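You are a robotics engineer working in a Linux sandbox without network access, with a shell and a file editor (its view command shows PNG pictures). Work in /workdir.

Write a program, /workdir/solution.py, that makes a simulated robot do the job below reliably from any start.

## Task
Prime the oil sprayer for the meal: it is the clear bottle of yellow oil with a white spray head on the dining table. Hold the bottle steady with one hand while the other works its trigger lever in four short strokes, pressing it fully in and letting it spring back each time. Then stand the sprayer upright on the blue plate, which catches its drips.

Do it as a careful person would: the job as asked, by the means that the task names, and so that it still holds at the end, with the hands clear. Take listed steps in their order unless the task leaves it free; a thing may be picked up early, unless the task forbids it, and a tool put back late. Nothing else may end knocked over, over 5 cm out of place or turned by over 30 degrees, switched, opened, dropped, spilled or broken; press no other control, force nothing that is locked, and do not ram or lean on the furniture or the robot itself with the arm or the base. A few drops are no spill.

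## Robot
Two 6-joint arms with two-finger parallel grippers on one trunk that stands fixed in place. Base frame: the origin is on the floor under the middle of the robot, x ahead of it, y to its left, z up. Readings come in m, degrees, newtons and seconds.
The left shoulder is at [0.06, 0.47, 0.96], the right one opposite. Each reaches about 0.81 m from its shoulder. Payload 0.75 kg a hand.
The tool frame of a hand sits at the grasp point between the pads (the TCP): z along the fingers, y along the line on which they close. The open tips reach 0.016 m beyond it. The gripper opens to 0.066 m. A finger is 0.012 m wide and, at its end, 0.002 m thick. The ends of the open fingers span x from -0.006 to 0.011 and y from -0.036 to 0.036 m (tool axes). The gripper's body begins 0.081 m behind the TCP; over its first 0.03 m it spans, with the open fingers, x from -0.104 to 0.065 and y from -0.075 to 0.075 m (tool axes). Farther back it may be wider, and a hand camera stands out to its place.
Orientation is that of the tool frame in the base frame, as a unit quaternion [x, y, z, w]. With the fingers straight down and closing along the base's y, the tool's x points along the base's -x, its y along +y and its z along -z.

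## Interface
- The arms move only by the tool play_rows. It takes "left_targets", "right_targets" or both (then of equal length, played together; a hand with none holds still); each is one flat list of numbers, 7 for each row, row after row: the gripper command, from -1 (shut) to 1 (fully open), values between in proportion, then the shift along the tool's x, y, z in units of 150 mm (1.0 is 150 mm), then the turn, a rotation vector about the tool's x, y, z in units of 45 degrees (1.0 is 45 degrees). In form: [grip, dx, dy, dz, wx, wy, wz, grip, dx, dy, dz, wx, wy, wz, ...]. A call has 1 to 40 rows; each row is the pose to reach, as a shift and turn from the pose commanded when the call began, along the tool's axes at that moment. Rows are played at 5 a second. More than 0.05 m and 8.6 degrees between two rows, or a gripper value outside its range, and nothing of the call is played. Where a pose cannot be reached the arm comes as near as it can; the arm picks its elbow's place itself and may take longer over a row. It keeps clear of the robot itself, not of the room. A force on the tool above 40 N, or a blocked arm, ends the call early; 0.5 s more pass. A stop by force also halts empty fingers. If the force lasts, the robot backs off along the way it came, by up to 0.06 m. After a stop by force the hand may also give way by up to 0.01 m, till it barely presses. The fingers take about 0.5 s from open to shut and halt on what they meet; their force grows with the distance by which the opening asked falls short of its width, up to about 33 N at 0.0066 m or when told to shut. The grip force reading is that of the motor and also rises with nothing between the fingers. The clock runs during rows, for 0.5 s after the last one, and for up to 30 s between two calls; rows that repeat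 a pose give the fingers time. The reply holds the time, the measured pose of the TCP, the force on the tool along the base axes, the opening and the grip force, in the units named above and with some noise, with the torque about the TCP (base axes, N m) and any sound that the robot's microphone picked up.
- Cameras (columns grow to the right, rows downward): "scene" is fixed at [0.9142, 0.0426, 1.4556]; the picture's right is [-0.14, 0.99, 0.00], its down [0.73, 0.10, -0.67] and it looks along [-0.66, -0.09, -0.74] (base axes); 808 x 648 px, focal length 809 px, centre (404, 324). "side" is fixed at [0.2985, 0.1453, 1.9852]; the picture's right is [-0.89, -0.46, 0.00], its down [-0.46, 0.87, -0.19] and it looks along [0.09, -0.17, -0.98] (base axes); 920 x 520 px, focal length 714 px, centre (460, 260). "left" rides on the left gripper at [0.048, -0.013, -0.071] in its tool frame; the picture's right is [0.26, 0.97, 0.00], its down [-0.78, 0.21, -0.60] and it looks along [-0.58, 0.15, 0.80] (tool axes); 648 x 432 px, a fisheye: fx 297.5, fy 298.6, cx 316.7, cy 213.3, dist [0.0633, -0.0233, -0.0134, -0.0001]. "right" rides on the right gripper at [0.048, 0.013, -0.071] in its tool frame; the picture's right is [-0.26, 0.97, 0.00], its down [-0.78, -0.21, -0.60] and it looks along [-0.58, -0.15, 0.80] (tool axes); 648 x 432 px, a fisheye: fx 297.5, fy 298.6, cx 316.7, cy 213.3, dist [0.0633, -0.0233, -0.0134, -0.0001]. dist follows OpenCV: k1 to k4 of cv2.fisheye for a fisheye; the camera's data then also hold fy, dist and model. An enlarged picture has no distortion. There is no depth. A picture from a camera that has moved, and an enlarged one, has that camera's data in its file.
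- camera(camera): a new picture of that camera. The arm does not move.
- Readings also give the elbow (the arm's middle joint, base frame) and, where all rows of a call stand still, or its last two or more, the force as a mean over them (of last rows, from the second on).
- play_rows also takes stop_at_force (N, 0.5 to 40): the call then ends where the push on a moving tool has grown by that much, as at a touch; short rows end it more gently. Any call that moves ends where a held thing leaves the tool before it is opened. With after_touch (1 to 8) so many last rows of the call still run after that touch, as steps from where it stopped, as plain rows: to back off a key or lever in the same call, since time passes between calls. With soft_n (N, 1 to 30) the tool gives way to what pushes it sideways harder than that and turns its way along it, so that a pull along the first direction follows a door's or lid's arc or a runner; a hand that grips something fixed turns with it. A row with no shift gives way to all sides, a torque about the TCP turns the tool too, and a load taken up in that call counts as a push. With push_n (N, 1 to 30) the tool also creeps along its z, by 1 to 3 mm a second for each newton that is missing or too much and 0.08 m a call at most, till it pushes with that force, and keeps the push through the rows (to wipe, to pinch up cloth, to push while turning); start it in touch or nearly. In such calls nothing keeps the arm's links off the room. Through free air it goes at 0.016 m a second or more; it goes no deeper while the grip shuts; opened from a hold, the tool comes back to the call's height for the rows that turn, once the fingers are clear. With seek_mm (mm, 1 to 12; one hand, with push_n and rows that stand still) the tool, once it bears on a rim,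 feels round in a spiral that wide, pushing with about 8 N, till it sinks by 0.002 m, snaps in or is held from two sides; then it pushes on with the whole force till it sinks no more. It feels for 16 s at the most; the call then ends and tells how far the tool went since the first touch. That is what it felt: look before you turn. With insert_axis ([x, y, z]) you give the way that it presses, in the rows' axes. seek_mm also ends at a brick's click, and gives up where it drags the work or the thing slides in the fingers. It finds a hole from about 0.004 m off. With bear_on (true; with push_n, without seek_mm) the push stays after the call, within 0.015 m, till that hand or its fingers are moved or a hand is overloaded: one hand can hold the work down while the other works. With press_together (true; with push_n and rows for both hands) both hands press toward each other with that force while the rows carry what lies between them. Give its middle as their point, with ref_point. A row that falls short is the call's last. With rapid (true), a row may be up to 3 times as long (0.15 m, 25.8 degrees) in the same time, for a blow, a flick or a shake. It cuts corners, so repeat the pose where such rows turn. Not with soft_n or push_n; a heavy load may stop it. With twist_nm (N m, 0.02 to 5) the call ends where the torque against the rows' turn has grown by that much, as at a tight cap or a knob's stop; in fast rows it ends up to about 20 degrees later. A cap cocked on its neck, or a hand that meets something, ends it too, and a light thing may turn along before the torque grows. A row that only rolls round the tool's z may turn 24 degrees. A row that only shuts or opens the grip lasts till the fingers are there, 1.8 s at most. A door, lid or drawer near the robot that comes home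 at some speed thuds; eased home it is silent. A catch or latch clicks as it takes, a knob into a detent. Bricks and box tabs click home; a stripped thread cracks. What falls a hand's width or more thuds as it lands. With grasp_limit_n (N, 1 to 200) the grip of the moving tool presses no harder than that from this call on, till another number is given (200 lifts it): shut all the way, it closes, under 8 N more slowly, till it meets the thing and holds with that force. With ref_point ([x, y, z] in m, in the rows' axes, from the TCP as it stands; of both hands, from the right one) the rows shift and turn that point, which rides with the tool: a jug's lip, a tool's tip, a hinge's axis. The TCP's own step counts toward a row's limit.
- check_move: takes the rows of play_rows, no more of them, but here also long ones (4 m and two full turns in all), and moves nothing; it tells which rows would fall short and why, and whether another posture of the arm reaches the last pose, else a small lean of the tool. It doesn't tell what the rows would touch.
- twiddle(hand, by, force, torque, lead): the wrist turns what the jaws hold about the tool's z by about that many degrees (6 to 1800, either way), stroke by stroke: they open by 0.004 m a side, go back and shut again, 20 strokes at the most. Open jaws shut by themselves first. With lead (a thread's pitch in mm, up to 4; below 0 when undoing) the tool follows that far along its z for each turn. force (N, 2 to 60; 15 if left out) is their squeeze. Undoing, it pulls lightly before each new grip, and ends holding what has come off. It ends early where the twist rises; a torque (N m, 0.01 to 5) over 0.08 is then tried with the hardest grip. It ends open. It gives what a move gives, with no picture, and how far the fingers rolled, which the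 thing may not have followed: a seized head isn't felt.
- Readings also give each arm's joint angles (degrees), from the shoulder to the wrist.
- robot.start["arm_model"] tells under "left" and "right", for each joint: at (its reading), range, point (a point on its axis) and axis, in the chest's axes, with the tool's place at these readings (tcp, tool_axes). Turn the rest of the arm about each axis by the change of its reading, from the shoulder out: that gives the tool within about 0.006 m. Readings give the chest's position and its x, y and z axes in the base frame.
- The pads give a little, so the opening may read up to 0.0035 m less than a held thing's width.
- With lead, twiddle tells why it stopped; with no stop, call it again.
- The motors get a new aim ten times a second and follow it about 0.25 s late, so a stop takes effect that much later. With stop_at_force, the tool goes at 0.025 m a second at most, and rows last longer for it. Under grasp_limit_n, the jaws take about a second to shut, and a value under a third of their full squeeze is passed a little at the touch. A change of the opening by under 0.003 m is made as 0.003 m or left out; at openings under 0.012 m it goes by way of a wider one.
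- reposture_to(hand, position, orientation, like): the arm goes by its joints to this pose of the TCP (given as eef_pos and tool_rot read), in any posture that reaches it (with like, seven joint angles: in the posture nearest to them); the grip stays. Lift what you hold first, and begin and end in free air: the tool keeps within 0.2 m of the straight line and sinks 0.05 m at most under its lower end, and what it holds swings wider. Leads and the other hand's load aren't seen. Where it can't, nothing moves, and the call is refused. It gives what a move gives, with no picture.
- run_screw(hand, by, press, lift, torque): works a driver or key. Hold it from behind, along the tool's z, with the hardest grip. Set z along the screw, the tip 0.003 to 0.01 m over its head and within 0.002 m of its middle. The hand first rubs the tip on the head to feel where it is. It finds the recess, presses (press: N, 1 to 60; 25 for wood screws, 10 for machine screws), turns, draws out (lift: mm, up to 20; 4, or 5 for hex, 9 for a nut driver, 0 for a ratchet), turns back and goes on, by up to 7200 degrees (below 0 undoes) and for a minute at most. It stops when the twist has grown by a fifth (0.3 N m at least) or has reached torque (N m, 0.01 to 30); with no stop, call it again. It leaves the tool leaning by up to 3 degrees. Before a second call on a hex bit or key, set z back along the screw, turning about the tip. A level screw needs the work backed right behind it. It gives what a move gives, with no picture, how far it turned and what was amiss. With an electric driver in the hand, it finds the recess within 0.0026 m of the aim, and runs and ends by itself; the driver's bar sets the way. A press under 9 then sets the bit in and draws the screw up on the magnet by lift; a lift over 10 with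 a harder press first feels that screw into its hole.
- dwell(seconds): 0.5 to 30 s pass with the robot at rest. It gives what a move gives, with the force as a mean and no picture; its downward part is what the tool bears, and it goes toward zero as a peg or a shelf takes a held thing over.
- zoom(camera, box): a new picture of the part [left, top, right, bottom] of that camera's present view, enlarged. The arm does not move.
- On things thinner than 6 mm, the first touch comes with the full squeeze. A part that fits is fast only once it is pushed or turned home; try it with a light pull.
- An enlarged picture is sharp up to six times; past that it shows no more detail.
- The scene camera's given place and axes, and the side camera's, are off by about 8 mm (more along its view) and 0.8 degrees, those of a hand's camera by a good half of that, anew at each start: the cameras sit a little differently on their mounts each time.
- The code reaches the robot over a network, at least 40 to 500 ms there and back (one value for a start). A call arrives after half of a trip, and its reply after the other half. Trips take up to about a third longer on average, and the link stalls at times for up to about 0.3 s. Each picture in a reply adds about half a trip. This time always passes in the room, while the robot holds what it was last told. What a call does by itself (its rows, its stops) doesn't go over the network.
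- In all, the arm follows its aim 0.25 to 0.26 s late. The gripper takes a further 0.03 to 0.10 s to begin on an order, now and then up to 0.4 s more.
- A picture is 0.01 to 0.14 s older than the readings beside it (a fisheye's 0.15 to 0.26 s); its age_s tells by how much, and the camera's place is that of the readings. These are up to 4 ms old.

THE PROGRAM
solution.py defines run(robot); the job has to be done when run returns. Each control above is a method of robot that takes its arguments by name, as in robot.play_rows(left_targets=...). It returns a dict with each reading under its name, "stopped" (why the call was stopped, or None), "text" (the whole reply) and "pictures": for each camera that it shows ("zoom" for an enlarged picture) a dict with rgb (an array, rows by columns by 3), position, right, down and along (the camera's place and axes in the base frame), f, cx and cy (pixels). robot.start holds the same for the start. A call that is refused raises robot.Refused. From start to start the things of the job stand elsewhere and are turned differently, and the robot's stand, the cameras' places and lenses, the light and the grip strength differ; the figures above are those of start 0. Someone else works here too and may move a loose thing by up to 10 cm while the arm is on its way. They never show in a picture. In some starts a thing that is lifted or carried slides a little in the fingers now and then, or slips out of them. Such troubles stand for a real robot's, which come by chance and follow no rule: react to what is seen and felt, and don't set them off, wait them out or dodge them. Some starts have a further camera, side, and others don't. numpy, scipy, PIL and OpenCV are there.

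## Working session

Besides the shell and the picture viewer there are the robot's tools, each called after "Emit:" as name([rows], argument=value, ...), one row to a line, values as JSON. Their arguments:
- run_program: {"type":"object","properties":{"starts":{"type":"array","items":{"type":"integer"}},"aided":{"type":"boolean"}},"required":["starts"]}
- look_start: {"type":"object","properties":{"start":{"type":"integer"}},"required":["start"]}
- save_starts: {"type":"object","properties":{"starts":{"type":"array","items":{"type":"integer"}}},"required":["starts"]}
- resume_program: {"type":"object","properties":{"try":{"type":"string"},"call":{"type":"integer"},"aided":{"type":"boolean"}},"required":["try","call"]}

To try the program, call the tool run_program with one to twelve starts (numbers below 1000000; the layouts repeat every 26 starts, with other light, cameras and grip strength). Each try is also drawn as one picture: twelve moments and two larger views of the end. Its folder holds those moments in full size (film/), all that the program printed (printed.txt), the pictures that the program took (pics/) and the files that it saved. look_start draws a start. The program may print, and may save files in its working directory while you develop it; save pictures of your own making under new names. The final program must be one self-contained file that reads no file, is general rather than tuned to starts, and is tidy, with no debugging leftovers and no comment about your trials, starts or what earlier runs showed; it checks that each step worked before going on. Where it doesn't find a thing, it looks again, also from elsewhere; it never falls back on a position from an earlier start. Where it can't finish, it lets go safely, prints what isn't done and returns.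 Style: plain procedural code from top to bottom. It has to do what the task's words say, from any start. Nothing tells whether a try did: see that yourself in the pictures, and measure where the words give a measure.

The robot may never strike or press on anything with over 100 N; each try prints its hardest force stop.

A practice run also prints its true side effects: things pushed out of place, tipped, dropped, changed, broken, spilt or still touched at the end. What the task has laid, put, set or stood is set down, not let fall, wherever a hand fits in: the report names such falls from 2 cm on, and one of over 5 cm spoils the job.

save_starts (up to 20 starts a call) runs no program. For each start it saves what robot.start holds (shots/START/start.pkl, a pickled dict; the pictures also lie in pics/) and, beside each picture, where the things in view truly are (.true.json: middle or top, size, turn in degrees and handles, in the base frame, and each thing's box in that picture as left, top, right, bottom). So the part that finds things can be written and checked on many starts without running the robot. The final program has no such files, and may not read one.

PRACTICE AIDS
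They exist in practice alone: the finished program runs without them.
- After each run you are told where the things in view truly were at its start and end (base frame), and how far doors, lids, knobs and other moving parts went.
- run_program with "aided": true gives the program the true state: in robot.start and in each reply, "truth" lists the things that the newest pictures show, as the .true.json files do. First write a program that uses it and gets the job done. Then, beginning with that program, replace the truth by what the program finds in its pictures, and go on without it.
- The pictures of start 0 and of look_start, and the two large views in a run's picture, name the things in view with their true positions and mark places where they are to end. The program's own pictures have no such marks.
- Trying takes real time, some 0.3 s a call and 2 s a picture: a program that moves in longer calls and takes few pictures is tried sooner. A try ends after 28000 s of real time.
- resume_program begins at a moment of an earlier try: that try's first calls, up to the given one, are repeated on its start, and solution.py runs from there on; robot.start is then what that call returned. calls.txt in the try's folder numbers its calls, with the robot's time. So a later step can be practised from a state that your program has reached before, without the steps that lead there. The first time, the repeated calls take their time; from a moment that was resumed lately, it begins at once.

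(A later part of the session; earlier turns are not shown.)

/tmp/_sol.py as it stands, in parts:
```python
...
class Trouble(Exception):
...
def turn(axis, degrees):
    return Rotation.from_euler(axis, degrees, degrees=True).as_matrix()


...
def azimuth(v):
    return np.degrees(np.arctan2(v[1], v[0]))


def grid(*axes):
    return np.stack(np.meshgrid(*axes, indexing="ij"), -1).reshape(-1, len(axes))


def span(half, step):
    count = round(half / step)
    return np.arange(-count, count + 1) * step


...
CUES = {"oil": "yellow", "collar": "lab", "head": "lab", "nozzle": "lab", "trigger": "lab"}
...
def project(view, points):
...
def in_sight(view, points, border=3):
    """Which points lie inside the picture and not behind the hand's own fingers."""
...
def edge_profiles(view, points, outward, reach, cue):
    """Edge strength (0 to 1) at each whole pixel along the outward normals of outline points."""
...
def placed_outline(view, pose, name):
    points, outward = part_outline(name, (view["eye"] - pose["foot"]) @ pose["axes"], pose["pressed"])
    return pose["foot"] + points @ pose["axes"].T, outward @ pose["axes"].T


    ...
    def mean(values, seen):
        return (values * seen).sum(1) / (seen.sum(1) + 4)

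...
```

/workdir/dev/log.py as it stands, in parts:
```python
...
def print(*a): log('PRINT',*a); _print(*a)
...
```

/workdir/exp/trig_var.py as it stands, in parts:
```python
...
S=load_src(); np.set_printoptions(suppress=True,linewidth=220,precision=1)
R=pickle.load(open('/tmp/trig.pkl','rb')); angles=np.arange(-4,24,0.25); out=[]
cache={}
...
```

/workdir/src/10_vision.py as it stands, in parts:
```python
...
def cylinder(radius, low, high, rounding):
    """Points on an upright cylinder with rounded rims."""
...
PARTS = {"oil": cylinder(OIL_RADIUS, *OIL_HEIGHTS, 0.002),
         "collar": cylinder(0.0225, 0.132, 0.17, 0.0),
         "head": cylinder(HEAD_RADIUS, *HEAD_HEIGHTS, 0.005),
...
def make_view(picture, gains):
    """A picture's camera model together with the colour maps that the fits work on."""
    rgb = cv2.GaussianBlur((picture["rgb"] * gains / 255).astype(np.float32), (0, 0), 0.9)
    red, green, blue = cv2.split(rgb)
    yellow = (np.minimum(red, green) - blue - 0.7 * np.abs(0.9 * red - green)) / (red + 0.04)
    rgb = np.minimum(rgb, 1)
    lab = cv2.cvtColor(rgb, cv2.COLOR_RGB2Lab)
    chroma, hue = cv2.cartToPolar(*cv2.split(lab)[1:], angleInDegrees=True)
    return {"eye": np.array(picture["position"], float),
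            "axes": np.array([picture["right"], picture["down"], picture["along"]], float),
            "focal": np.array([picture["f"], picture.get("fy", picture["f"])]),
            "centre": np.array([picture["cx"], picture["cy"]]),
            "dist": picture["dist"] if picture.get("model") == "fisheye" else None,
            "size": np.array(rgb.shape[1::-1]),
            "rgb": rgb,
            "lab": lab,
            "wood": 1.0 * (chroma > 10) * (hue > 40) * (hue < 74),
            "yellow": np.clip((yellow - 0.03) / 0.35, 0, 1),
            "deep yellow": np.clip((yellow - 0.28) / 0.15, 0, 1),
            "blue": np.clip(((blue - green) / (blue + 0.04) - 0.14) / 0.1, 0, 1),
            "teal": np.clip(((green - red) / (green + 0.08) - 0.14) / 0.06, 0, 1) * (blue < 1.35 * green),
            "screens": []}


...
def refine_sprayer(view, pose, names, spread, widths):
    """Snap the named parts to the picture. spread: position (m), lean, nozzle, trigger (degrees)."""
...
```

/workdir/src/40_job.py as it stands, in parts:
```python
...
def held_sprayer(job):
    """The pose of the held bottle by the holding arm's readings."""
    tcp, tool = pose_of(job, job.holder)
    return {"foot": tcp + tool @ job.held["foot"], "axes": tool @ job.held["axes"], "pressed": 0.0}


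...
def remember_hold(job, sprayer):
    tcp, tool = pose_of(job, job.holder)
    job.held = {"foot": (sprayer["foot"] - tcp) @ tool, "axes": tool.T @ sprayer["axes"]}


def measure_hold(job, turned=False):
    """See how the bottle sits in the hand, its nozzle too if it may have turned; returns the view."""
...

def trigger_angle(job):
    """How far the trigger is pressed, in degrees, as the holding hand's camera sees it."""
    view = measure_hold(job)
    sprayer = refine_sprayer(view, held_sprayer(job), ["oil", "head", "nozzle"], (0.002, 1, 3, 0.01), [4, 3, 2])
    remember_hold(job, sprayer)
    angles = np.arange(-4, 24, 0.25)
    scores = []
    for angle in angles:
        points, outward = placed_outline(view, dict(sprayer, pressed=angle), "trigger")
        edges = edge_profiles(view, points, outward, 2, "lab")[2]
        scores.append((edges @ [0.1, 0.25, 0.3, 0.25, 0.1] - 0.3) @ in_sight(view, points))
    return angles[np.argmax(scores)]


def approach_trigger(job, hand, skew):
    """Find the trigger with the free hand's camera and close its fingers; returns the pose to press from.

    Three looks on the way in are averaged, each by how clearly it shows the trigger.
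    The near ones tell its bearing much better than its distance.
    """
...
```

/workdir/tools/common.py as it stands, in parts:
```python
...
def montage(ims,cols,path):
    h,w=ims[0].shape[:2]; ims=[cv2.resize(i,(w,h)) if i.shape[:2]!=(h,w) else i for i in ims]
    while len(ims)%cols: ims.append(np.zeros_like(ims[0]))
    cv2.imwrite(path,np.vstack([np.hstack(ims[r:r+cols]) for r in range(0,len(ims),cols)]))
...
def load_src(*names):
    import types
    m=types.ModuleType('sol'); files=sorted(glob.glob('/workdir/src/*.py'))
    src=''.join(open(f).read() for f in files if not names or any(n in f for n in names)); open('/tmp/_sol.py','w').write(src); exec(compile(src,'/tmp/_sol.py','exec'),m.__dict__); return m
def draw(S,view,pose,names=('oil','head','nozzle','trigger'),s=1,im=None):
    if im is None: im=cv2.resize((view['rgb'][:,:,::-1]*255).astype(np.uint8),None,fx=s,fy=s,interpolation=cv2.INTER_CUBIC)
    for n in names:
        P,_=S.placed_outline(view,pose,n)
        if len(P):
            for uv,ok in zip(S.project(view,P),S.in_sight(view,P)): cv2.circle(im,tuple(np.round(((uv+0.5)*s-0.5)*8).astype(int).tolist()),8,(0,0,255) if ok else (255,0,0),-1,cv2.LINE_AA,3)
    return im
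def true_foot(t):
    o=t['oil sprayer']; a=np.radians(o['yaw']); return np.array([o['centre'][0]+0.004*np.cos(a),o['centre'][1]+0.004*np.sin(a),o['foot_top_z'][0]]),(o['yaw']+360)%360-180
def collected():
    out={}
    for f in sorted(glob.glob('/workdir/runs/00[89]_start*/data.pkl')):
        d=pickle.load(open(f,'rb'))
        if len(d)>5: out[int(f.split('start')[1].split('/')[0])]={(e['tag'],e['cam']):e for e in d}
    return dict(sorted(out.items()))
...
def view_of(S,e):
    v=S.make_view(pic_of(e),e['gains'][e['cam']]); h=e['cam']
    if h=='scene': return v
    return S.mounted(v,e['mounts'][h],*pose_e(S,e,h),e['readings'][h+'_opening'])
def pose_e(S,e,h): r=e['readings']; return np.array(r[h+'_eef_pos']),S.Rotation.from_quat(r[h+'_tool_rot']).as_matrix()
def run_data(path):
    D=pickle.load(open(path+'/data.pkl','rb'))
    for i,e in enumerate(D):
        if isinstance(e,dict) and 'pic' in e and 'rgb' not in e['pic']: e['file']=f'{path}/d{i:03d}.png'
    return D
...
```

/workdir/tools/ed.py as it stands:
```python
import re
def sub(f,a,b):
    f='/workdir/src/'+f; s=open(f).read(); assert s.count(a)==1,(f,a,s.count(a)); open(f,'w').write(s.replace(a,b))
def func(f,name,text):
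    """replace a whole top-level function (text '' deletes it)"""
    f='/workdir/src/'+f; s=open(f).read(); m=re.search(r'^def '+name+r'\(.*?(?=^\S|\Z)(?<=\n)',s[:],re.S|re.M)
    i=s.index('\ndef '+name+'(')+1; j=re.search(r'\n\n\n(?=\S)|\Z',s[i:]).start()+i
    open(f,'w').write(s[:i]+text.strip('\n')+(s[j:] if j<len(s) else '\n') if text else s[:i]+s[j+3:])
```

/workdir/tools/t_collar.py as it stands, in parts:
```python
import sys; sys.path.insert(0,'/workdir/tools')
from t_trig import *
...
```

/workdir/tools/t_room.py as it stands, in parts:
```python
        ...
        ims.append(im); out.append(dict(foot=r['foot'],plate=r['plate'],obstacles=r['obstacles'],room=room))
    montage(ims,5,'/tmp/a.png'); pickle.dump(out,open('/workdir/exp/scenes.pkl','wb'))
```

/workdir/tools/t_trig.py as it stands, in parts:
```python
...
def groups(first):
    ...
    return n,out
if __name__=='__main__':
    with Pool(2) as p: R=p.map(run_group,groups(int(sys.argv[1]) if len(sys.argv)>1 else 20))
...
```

```bash
cd /workdir; export OMP_NUM_THREADS=1 OPENBLAS_NUM_THREADS=1; python3 - <<'E'
import sys; sys.path.insert(0,'tools')
from ed import *
sub('10_vision.py','cylinder(0.0225, 0.132, 0.17, 0.0)','cylinder(0.0224, 0.136, 0.171, 0.0)')
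sub('40_job.py','''refine_sprayer(view, held_sprayer(job), ["oil", "head", "nozzle"], (0.002, 1, 3, 0.01), [4, 3, 2])''','''refine_sprayer(view, held_sprayer(job), ["oil", "collar", "head", "nozzle"], (0.003, 2, 3, 0.01), [6, 4, 3, 2])''')
E
python3 tools/t_trig.py 25 | cut -c1-200;  sed -i 's/held_sprayer(job), \["oil", "collar", "head", "nozzle"\]/held_sprayer(job), ["oil", "collar", "nozzle"]/' src/40_job.py; python3 tools/t_trig.py 25 | tail -3
```

```text
027_start13:23 0(+6.5)
027_start13:44 0(-1.2) 11(-0.8) 12(-1.6) 15(-1.1) 17(-0.8) 20(-0.5) 20(-0.5) 0(-2.0) 20(-0.5) 0(-2.2)
027_start13:74 0(-2.0) 20(-0.8) 20(-0.5) 0(-4.0) 20(-0.8) 20(-0.8) 0(-4.0)
027_start2:37 0(+1.2) 19(-0.7) 20(+0.5) 0(+0.2) 20(-1.9) 20(+0.5) 0(-0.2) 20(+0.5) 0(+0.0) 20(+0.5) 0(-0.2)
027_start24:18 0(+0.5) 0(-0.5) 0(-1.0)
027_start24:39 0(+0.8) 7(+0.7) 8(+0.6) 12(+0.4) 15(-0.3) 18(-0.2) 20(+0.0) 0(+0.5) 20(+0.2) 0(+0.8) 20(+0.0) 0(+0.2) 20(+0.2) 0(+1.0)
027_start3:17 0(+3.0) 20(+1.0) 0(+3.2) 20(+0.5) 0(+4.5) 20(+1.0) 0(+4.8) 20(+1.2) 0(+4.8)
028_start1:82 0(-4.0)
028_start1:113 0(+0.8) 8(+3.1) 9(+2.9) 11(+1.6) 13(+1.4) 17(+0.8) 19(+0.7) 20(+0.8) 0(+1.2) 20(+0.5) 0(+0.0) 20(+0.0) 0(-1.2) 20(+0.0) 0(-1.0)
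028_start12:53 0(-1.8) 10(-0.2) 11(+0.0) 15(+0.8) 17(+0.4) 19(+0.6) 20(+0.2) 20(+0.2) 0(+2.8) 20(-0.5) 0(-2.8) 20(-1.5) 0(-1.8)
028_start12:101 0(-1.5) 20(-0.8) 20(-0.8) 0(-2.2)
028_start16:83 0(+0.2) 16(-2.2) 18(-0.2) 20(+0.2) 20(+0.2) 0(-0.2) 20(+0.2) 0(+0.2) 20(-0.2) 0(-0.8) 20(-0.2) 0(-1.0)
028_start19:42 0(+2.0) 12(-0.1) 14(-0.4) 19(-0.2) 20(+0.0) 0(-0.5) 20(+0.0) 0(-0.5) 20(+0.0) 0(-0.8) 20(+0.0) 0(-0.5)
028_start20:55 0(+2.8) 14(+1.4) 16(+1.0) 17(+1.1) 18(+0.9) 0(+4.2) 20(+1.5) 0(+4.0) 19(+0.9) 0(+4.5) 19(+0.9) 0(+4.0)
028_start23:141 0(-0.2) 7(-4.2) 9(-3.1) 12(-2.8) 17(-2.3) 20(-3.5) 20(-1.0) 20(-1.2) 0(+8.8) 20(-0.8)
028_start23:186 0(-4.0) 9(-0.1) 11(-0.3) 13(-0.8) 16(-0.7) 18(-0.4) 20(-0.2) 0(-0.8) 20(-0.2) 0(-0.8) 20(+0.0) 0(+0.5)
031_start15:34 0(+0.5) 11(+0.8) 10(-0.2) 14(-0.2) 15(-0.5) 20(+0.0) 20(+0.0) 0(+0.5) 20(+0.0) 0(+0.5)
031_start15:61 0(+1.5) 20(+0.5) 20(+0.5) 0(+2.0)
031_start15:83 0(+1.8) 20(+0.2) 20(+0.0) 20(+0.0)
031_start2:63 0(+1.0) 16(-2.2) 18(-0.9) 20(-0.2) 20(-0.2) 0(-3.0) 20(-0.5) 20(-0.2) 0(-2.2) 20(-0.5) 0(-2.5) 20(+0.2) 0(-2.5)
031_start21:45 0(+1.5) 18(+0.6) 18(+0.4) 19(+0.6) 20(+0.5) 0(+0.5) 20(+0.5) 0(+0.5) 20(+0.5) 0(-0.2) 20(+0.2) 0(-0.8)
031_start22:37 0(+1.8) 14(+0.6) 14(+0.0) 16(-0.1) 19(-0.6) 20(+0.2) 20(-0.5) 0(+0.5) 20(-0.5) 20(-0.2) 20(-0.8) 0(-1.2) 20(-5.8) 0(+5.0)
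031_start22:69 0(-1.0) 20(-1.2) 20(-1.8) 20(-1.2) 0(-3.0)
031_start5:35 0(+1.0) 19(+0.9) 20(+0.5) 0(+1.0) 20(+0.2) 0(+0.2) 20(+0.2) 0(-3.0) 20(+0.0) 20(+0.0) 0(-2.5)
rest 85 mean 0.26 sd 2.43 [-4.  -3.   0.2  4.7  8.8]
mid 33 mean -0.12 sd 1.48 [-4.2 -2.9 -0.1  2.1  3.1]
full 101 mean -0.16 sd 0.96 [-5.8 -1.8  0.   0.9  1.5]
rest 85 mean 0.14 sd 2.33 [-4.  -3.4 -0.2  4.9  6.5]
mid 33 mean -0.15 sd 1.60 [-4.7 -3.2 -0.2  2.1  3.4]
full 101 mean -0.10 sd 0.82 [-3.5 -1.5  0.   1.1  1.5]
```

```bash
cd /workdir; export OMP_NUM_THREADS=1 OPENBLAS_NUM_THREADS=1; cat > tools/tz.py <<'E'
# tz.py run:idx ... : zoomed holder pictures with the benchmark's fit (trigger at its true angle)
import sys; sys.path.insert(0,'/workdir/tools')
from common import *
S=load_src(); ims=[]; np.set_printoptions(suppress=True); R={(n,i):(t,a,h) for n,o in pickle.load(open('/tmp/trig.pkl','rb')) for i,t,a,h in o}
for a in sys.argv[1:]:
    r,i=a.split(':'); e=run_data('/workdir/runs/'+r)[int(i)]; v=view_of(S,e); t,ang,h=R[r,int(i)]
    tcp,tool=pose_e(S,e,e['cam']); p=dict(foot=tcp+tool@h['foot'],axes=tool@h['axes'],pressed=t)
    c=S.project(v,p['foot']+.17*p['axes'][:,2]+.022*p['axes'][:,0]); x=int(np.clip(c[0]-110,0,428))*3
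    im=draw(S,v,p,('oil','collar','nozzle','trigger'),s=3)[232*3:,x:x+660].copy(); cv2.putText(im,f"{a} {t} seen {ang} nz {S.azimuth(p['axes'][:,0]):.0f}/{true_foot(e['truth'])[1]:.0f}",(5,20),0,.6,(0,255,0),2); ims.append(im)
montage(ims,3,'/tmp/a.png')
E
python3 tools/tz.py 028_start23:{142,146} 027_start3:19 028_start20:{59,60} 031_start22:49
```

```text
(no output)
```

View /tmp/a.png

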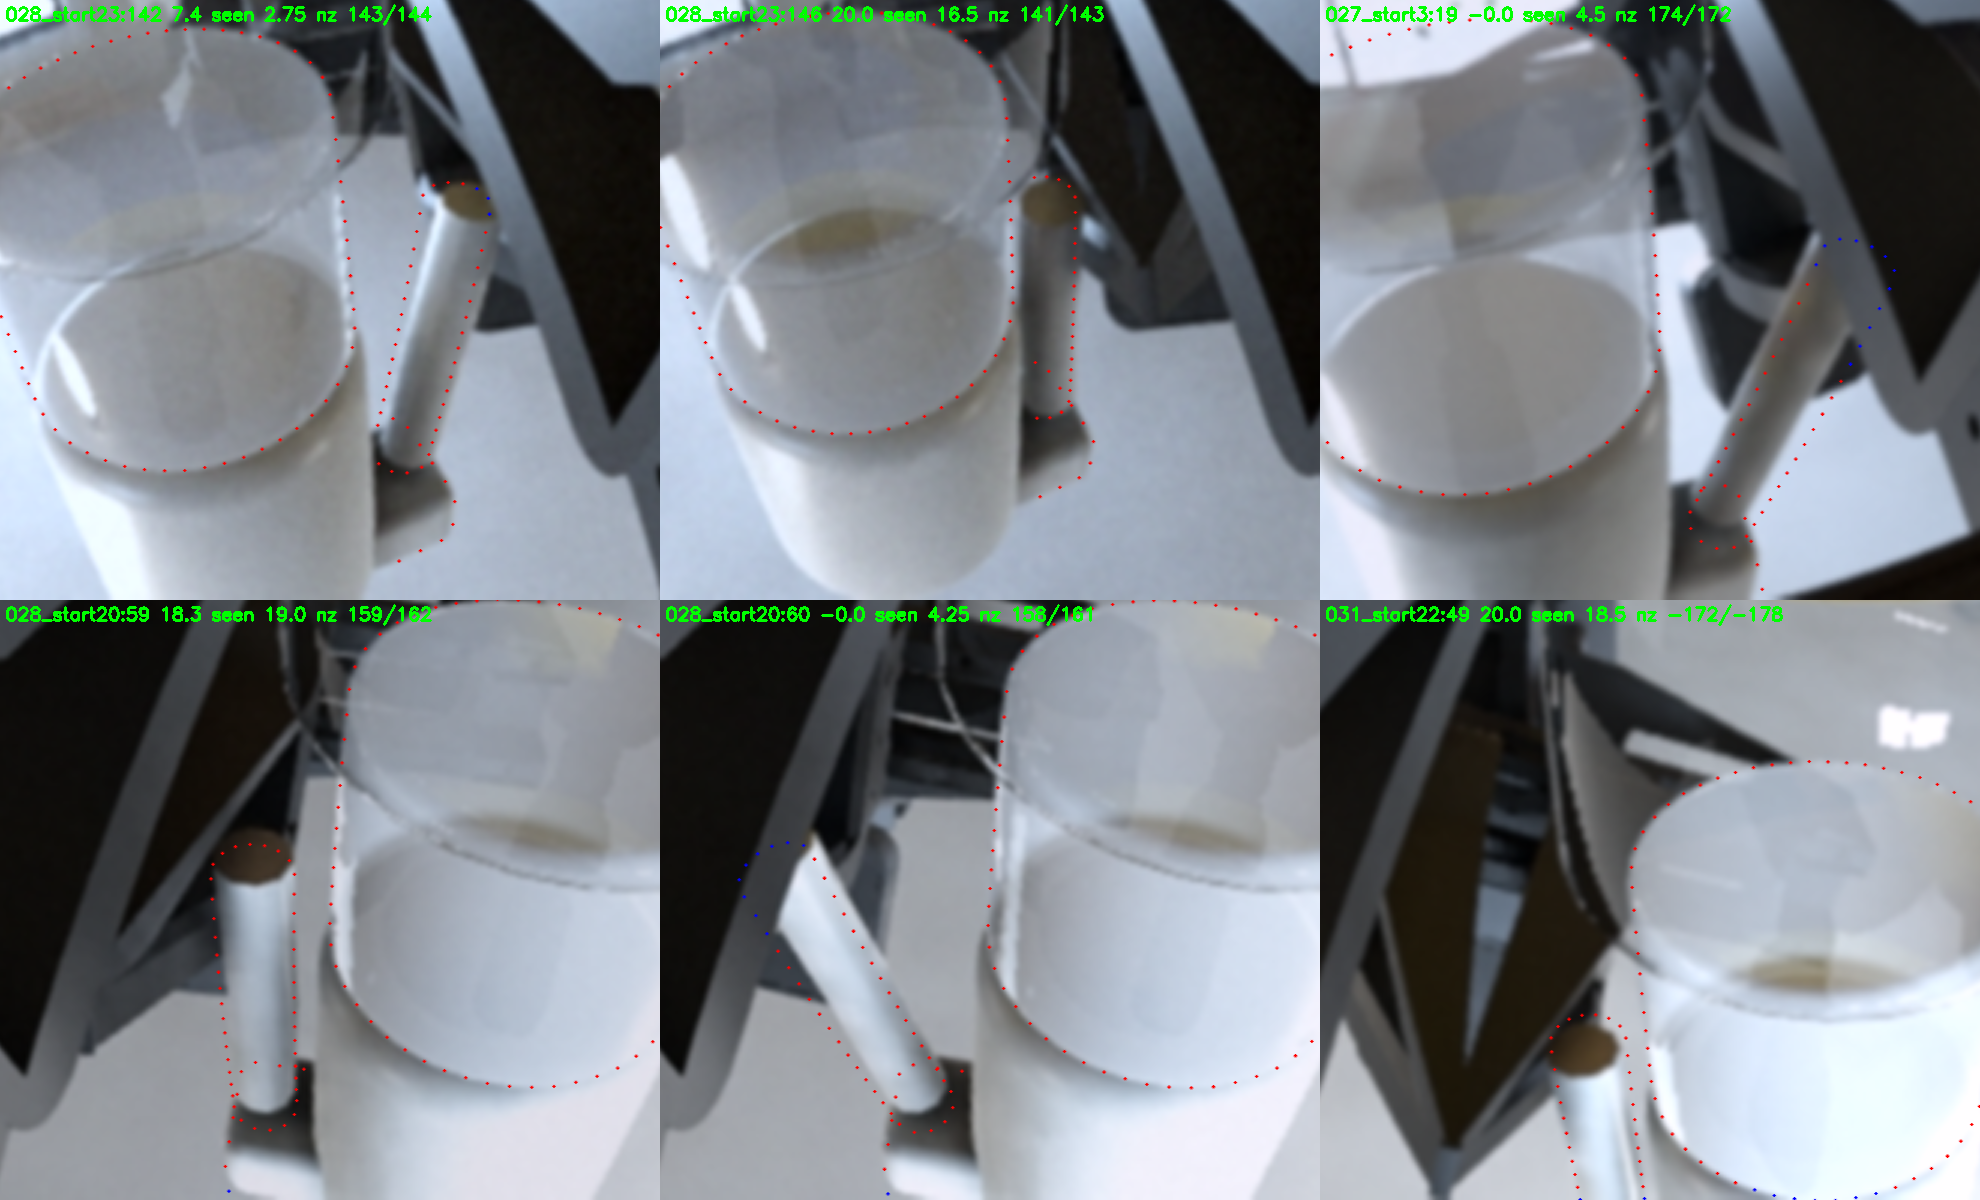

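```bash
cd /workdir; export OMP_NUM_THREADS=1 OPENBLAS_NUM_THREADS=1; cat > tools/t_rod.py <<'E'
import sys; sys.path.insert(0,'/workdir/tools')
from t_trig import *
from scipy.optimize import minimize
R={(n,i):(t,a,h) for n,o in pickle.load(open('/tmp/trig.pkl','rb')) for i,t,a,h in o}
V=[]
for n,g in groups(25):
    for i,e in g[::3]:
        t,a,h=R[n,i]; tcp,tool=pose_e(S,e,e['cam']); v=view_of(S,e); v={k:x for k,x in v.items() if k not in('rgb','yellow','deep yellow','blue','teal','wood')}
        V.append((v,dict(foot=tcp+tool@h['foot'],axes=tool@h['axes'],pressed=t)))
print(len(V))
def sc(a):
    r,px,sl,L=a; S.ROD=S.cylinder(r/1e3,-L/1e3,0,0)[:72]; S.PIVOT=np.array([px/1e3,0,.22]); S.TRIGGER_SLANT=sl; tot=0
    for v,p in V:
        P,o=S.placed_outline(v,p,'trigger')
        if len(P)<4: continue
        e=S.edge_profiles(v,P,o,2,'lab')[3]; e=e**2/(9+e**2); m=S.in_sight(v,P); tot+=(e@[.05,.25,.4,.25,.05])[m].mean()
    return -tot/len(V)
x0=np.array([4.3,31.3,19,54]); print(sc([5,31.3,19,54]),sc(x0))
r=minimize(sc,x0,method='Nelder-Mead',options=dict(initial_simplex=np.vstack([x0,x0+np.diag([.3,.6,1,2])]),maxfev=120)); print(r.x.tolist(),r.fun)
E
python3 tools/t_rod.py
```

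```text
82
-0.301247426669996 -0.2933345323527772
[4.6438499783882605, 31.11802812115289, 19.109448110042578, 55.097308296454344] -0.31549074810796923
```

```bash
cd /workdir; export OMP_NUM_THREADS=1 OPENBLAS_NUM_THREADS=1; sed -i 's/^PIVOT = .*/PIVOT = np.array([0.0311, 0.0, 0.22])/; s/^TRIGGER_RADIUS = .*/TRIGGER_RADIUS = 0.0046/; s/^TRIGGER_LENGTH = .*/TRIGGER_LENGTH = 0.055/' src/00_head.py; cat > tools/t_rod2.py <<'E'
import sys; sys.path.insert(0,'/workdir/tools')
from t_trig import *
R={(n,i):(t,a,h) for n,o in pickle.load(open('/tmp/trig.pkl','rb')) for i,t,a,h in o}
A=np.arange(-4,24,.25)
def one(x):
    n,i,e=x; t,a,h=R[n,i]; tcp,tool=pose_e(S,e,e['cam']); v=view_of(S,e); p=dict(foot=tcp+tool@h['foot'],axes=tool@h['axes']); out=[]
    for ang in A:
        P,o=S.placed_outline(v,dict(p,pressed=ang),'trigger'); raw=S.edge_profiles(v,P,o,2,'lab')[3]; m=S.in_sight(v,P); z=((P-p['foot'])@p['axes'])[:,2]; side=(o@p['axes'])
        out.append((raw[m],z[m],side[m]))
    return n,i,t,out
if __name__=='__main__':
    with Pool(2) as p: D=p.map(one,[(n,i,e) for n,g in groups(25) for i,e in g])
    T=np.array([d[2] for d in D])
    def rep(name,f):
        E=np.array([A[np.argmax([f(*o) for o in d[3]])] for d in D])-T; s=name
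        for m in(T<1,(T>1)&(T<16),T>=16): s+=' | %.2f %.2f %s'%(E[m].mean(),E[m].std(),np.percentile(E[m],[0,5,95,100]).round(1))
        print(s)
    k=np.array([.1,.25,.3,.25,.1]); k2=np.array([0,.3,.4,.3,0])
    for sat in(1,2,3):
        for b in(.1,.3):
            rep(f'sat{sat} b{b}',lambda r,z,s:((r**2/(sat**2+r**2))@k-b).sum())
    rep('low only',lambda r,z,s:(((r**2/(1+r**2))@k-.3)*(z<.2)).sum())
    rep('k2',lambda r,z,s:(((r**2/(1+r**2))@k2-.3)).sum())
    rep('k2 sat2',lambda r,z,s:(((r**2/(4+r**2))@k2-.2)).sum())
    rep('nopivot',lambda r,z,s:(((r**2/(1+r**2))@k-.3)*(z<.215)).sum())
    def both(r,z,s,sat=1):
        e=(r**2/(sat**2+r**2))@k; a,b=e[s[:,0]>.3],e[s[:,0]<-.3]
        return np.sqrt(a.sum()/(len(a)+3)*b.sum()/(len(b)+3))
    rep('both',both); rep('both2',lambda *o:both(*o,2))
E
python3 tools/t_rod2.py
```

```text
sat1 b0.1 | -0.21 2.49 [-4.  -4.   4.1  6.8] | -0.50 1.65 [-5.2 -3.6  2.2  2.8] | -0.40 0.90 [-3.5 -2.   0.8  1.3]
sat1 b0.3 | -0.41 2.49 [-4.  -4.   4.1  6.8] | -0.53 1.64 [-5.2 -3.6  2.2  2.8] | -0.37 0.85 [-3.2 -2.   0.8  1.3]
sat2 b0.1 | -0.29 2.60 [-4.  -4.   4.5  7.2] | -0.55 1.66 [-5.2 -3.9  2.   2.7] | -0.35 0.86 [-3.2 -2.   0.8  1.3]
sat2 b0.3 | -0.47 2.60 [-4.  -4.   4.5  6.8] | -0.59 1.68 [-5.6 -3.9  1.8  2.6] | -0.32 0.90 [-3.2 -2.   1.2  2. ]
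sat3 b0.1 | -0.25 2.63 [-4.  -4.   4.6  7.5] | -0.56 1.68 [-5.6 -3.9  1.8  2.3] | -0.33 0.88 [-3.2 -2.   0.9  1.5]
sat3 b0.3 | -0.36 2.64 [-4.  -4.   4.6  6.8] | -0.57 1.69 [-5.6 -3.9  1.8  2.3] | -0.30 0.90 [-3.  -1.9  1.3  2. ]
low only | -0.08 2.14 [-4.  -3.5  3.9  5.5] | -0.50 1.59 [-5.2 -3.6  2.   2.8] | -0.39 0.82 [-3.2 -2.   0.8  1.2]
k2 | -0.35 2.60 [-4.  -4.   4.1  6.8] | -0.63 1.70 [-5.4 -3.8  2.   2.8] | -0.39 0.88 [-3.2 -2.1  0.9  1.5]
k2 sat2 | -0.29 2.84 [-4.  -4.   5.6  7.8] | -0.59 1.66 [-5.4 -3.9  1.8  2.3] | -0.34 0.90 [-3.2 -2.   1.   1.5]
nopivot | -0.31 2.45 [-4.  -4.   4.1  6.8] | -0.52 1.64 [-5.2 -3.6  2.2  2.8] | -0.37 0.85 [-3.2 -2.   0.8  1.3]
both | -0.27 2.51 [-4.  -3.9  4.5  6. ] | -0.58 1.75 [-5.9 -4.   2.   2.8] | -0.39 1.01 [-4.8 -2.2  1.2  2. ]
both2 | -0.23 2.60 [-4.  -4.   4.8  7. ] | -0.58 1.69 [-5.6 -3.9  2.   2.6] | -0.38 1.03 [-4.8 -2.2  1.3  2. ]
```

```bash
cd /workdir; export OMP_NUM_THREADS=1 OPENBLAS_NUM_THREADS=1; python3 - <<'E'
import sys; sys.path.insert(0,'tools')
from ed import *
func('40_job.py','trigger_angle','''
def trigger_angle(job):
    """How far the trigger is pressed, in degrees, as the holding hand's camera sees it."""
    view = measure_hold(job)
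    sprayer = refine_sprayer(view, held_sprayer(job), ["oil", "collar"], (0.003, 2, 1, 0.01), [6, 4, 3, 2])
    scores = {}
    for twist, angle in grid(span(6, 2), np.arange(-3, 24.0)):
        trial = dict(sprayer, axes=sprayer["axes"] @ turn("z", twist), pressed=angle)
        scores[twist, angle] = -0.02 * twist ** 2
        for name in ("nozzle", "trigger"):
            points, outward = placed_outline(view, trial, name)
            edges = edge_profiles(view, points, outward, 2, "lab")[2]
            scores[twist, angle] += (edges @ [0.1, 0.25, 0.3, 0.25, 0.1] - 0.3) @ in_sight(view, points)
    twist, angle = max(scores, key=scores.get)
    sprayer = dict(sprayer, axes=sprayer["axes"] @ turn("z", twist), pressed=angle)
    sprayer = refine_sprayer(view, sprayer, list(CUES), (0.001, 0.5, 2, 2), [2, 2, 2])
    remember_hold(job, sprayer)
    return sprayer["pressed"]
''')
E
time python3 tools/t_trig.py 25 | cut -c1-200
```

```text
027_start13:23 0(-0.6)
027_start13:44 0(+1.5) 11(-0.8) 12(-1.0) 15(-1.0) 17(-1.0) 20(-0.7) 20(-0.7) 0(+0.6) 20(-0.6) 0(+2.0)
027_start13:74 0(+0.3) 20(-0.8) 20(-0.8) 0(-0.0) 20(-0.9) 20(-0.6) 0(-0.0)
027_start2:37 0(-1.3) 19(-1.4) 20(-0.0) 0(-1.1) 20(-2.0) 20(+0.0) 0(+0.8) 20(+0.1) 0(-1.1) 20(+0.1) 0(-0.1)
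027_start24:18 0(-1.9) 0(-2.1) 0(-2.0)
027_start24:39 0(-1.0) 7(+0.3) 8(+0.4) 12(-0.3) 15(-0.4) 18(-0.5) 20(-0.1) 0(-2.7) 20(-0.3) 0(+0.7) 20(-0.7) 0(+0.2) 20(-0.7) 0(-0.4)
027_start3:17 0(-0.5) 20(-0.4) 0(+1.2) 20(-0.7) 0(+1.1) 20(-0.9) 0(-3.1) 20(-0.8) 0(+0.6)
028_start1:82 0(-3.6)
028_start1:113 0(-3.7) 8(+0.1) 9(-2.0) 11(-1.7) 13(-1.1) 17(-0.8) 19(-0.6) 20(-0.4) 0(-0.7) 20(-0.5) 0(-2.6) 20(-0.9) 0(-1.8) 20(-0.6) 0(-0.3)
028_start12:53 0(-1.6) 10(-1.1) 11(-1.0) 15(-1.0) 17(-0.4) 19(-0.4) 20(-0.9) 20(-0.7) 0(-0.8) 20(-1.1) 0(-1.6) 20(-0.8) 0(-1.2)
028_start12:101 0(-1.9) 20(-0.9) 20(-0.9) 0(-0.7)
028_start16:83 0(+0.4) 16(-2.0) 18(-0.5) 20(-0.2) 20(-0.3) 0(+0.6) 20(-0.4) 0(+0.4) 20(-0.6) 0(-0.4) 20(-0.5) 0(+0.3)
028_start19:42 0(+0.8) 12(-0.5) 14(-0.6) 19(-0.4) 20(-0.2) 0(+0.8) 20(-0.3) 0(+0.0) 20(-0.2) 0(-3.7) 20(-0.5) 0(+0.6)
028_start20:55 0(+1.1) 14(-0.8) 16(-1.2) 17(-1.1) 18(-1.1) 0(+0.5) 20(-0.7) 0(+1.0) 19(-0.5) 0(+1.1) 19(-1.1) 0(+0.5)
028_start23:141 0(+0.3) 7(-3.4) 9(-1.7) 12(-2.6) 17(-2.7) 20(-3.1) 20(-3.5) 20(-2.7) 0(-0.6) 20(-1.6)
028_start23:186 0(-0.7) 9(-0.8) 11(-1.9) 13(-0.4) 16(-1.6) 18(-1.2) 20(-0.5) 0(-1.4) 20(-0.3) 0(-0.9) 20(-0.6) 0(-0.3)
031_start15:34 0(-2.2) 11(+0.1) 10(+0.1) 14(-0.3) 15(-0.4) 20(-0.3) 20(-0.5) 0(+0.1) 20(-0.5) 0(-3.0)
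031_start15:61 0(-0.4) 20(+0.0) 20(+0.1) 0(+0.3)
031_start15:83 0(-2.0) 20(-0.1) 20(-0.1) 20(-0.2)
031_start2:63 0(-0.7) 16(-2.2) 18(-1.2) 20(-0.7) 20(-0.8) 0(+0.8) 20(-0.7) 20(-0.8) 0(+0.5) 20(-0.8) 0(+0.5) 20(-0.7) 0(+0.9)
031_start21:45 0(-0.3) 18(-0.5) 18(-0.4) 19(-0.3) 20(-0.4) 0(+0.9) 20(-0.3) 0(+0.7) 20(-0.4) 0(+0.7) 20(-0.5) 0(-0.7)
031_start22:37 0(+0.2) 14(-0.5) 14(-0.8) 16(-0.8) 19(-1.1) 20(-1.3) 20(-1.1) 0(+0.4) 20(-1.4) 20(-1.2) 20(-1.2) 0(-0.1) 20(-2.4) 0(-0.1)
031_start22:69 0(+1.0) 20(-1.0) 20(-1.0) 20(-1.2) 0(-0.2)
031_start5:35 0(-1.3) 19(-0.4) 20(-0.2) 0(+1.6) 20(-0.2) 0(+1.1) 20(-0.2) 0(-1.4) 20(-0.5) 20(-0.0) 0(+0.8)
rest 85 mean -0.36 sd 1.28 [-3.7 -2.9 -0.1  1.1  2. ]
mid 33 mean -0.93 sd 0.82 [-3.4 -2.3 -0.8  0.2  0.4]
full 101 mean -0.75 sd 0.65 [-3.5 -2.2 -0.6 -0.   0.1]
real	1m49.509s
user	3m23.050s
sys	0m6.287s
```

```bash
cd /workdir; ls; wc -l src/*; cat src/00_head.py
```

```text
__pycache__
bak
dev
exp
pics
runs
shots
solution.py
src
start0
tools
   73 src/00_head.py
  481 src/10_vision.py
  179 src/20_motion.py
  133 src/30_plan.py
  433 src/40_job.py
 1299 total
from contextlib import suppress
from types import SimpleNamespace

import cv2
import numpy as np
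from scipy.ndimage import gaussian_filter1d, map_coordinates, maximum_filter1d
from scipy.spatial.transform import Rotation

UP = np.array([0.0, 0.0, 1.0])
TABLE = 0.75
PLATE_RADIUS = 0.105
PLATE_RIM = 0.02
PLATE_FLOOR = 0.008
OBSTACLE_RADIUS = 0.04
OIL_RADIUS, OIL_HEIGHTS = 0.0277, (0.005, 0.095)
HEAD_RADIUS, HEAD_HEIGHTS = 0.0233, (0.176, 0.24)
PIVOT = np.array([0.0311, 0.0, 0.22])
TRIGGER_RADIUS = 0.0046
TRIGGER_LENGTH = 0.055
TRIGGER_SLANT = 19.0
TRIGGER_STOP = 20.4
TRIGGER_IN = 17.7
TRIGGER_OUT = 10.0
NEAR_MERIT, FAR_MERIT = 1.45, 2.1
NOZZLE_ANGLES = np.arange(-180, 180, 4)
FINGER = np.array([[-0.0223, 0.0056, -0.04], [-0.0018, 0.0, 0.0178], [0.0079, 0.0, 0.0178],
                   [0.0079, 0.0027, 0.0178], [0.0162, 0.0191, -0.022]])

SIDE = {"left": 1, "right": -1}
OTHER = {"left": "right", "right": "left"}
SHOULDER = {hand: np.array([0.06, 0.47 * side, 0.96]) for hand, side in SIDE.items()}
MIRROR = {"left": np.array([-1, 1, 1, -1, 1, -1]), "right": np.ones(6)}
UPPER_ARM = np.array([0.06, 0.0, 0.3])
FOREARM = 0.3
HAND = 0.2
SAG = np.array([0.0, -1.3, -0.55, 0.0, 0.0, 0.0])
SLACK = np.array([0.15, 1.05, 0.5, 0.0, 0.0, 0.0])
SLACK_GAIN = 10
GIVE = np.array([0.38, 0.32, 0.3, 0.45, 0.45, 3.0])
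WEIGHT = 3.5
ROW_UNITS = np.repeat([0.15, np.radians(45)], 3)

PLATFORM_FRONT = 0.18
GRASP_HEIGHT = 0.112
GRASP_PITCH = 15
LOOK_PITCH = 30
LOOK_DISTANCE = 0.14
PRESS_POINT = np.array([0.05, 0.0, 0.18])
PRESS_OVERLAP = 0.009
LIGHTEST_PUSH = 8
HARDEST_PUSH = 26
PRESS_ROLL = 6
PRESS_PITCH = 8
FINGER_WEDGE = -4
HOVER = 0.038
LEG = 0.05
DIRECTIONS = np.arange(-150, 151, 5)
REGRASP_COST = 2.5
EASY_LIFT, HARDEST_LIFT, EASY_LOWERING = 2.06, 2.13, 2.26
CLEARANCE = 0.17
LOOKOUTS = [(40, -18, 87, -3, 93, 10), (29, -3, 70, 3, 108, -30), (13, 13, 49, 10, 113, -63)]
HELD_OPENING = 0.058
GREATEST_SKEW = 16
READY_GAP = 0.024
STROKES = 4
ATTEMPTS = 30
FRUITLESS_GRASPS = 4


class Trouble(Exception):
    """A step did not go as planned."""
```

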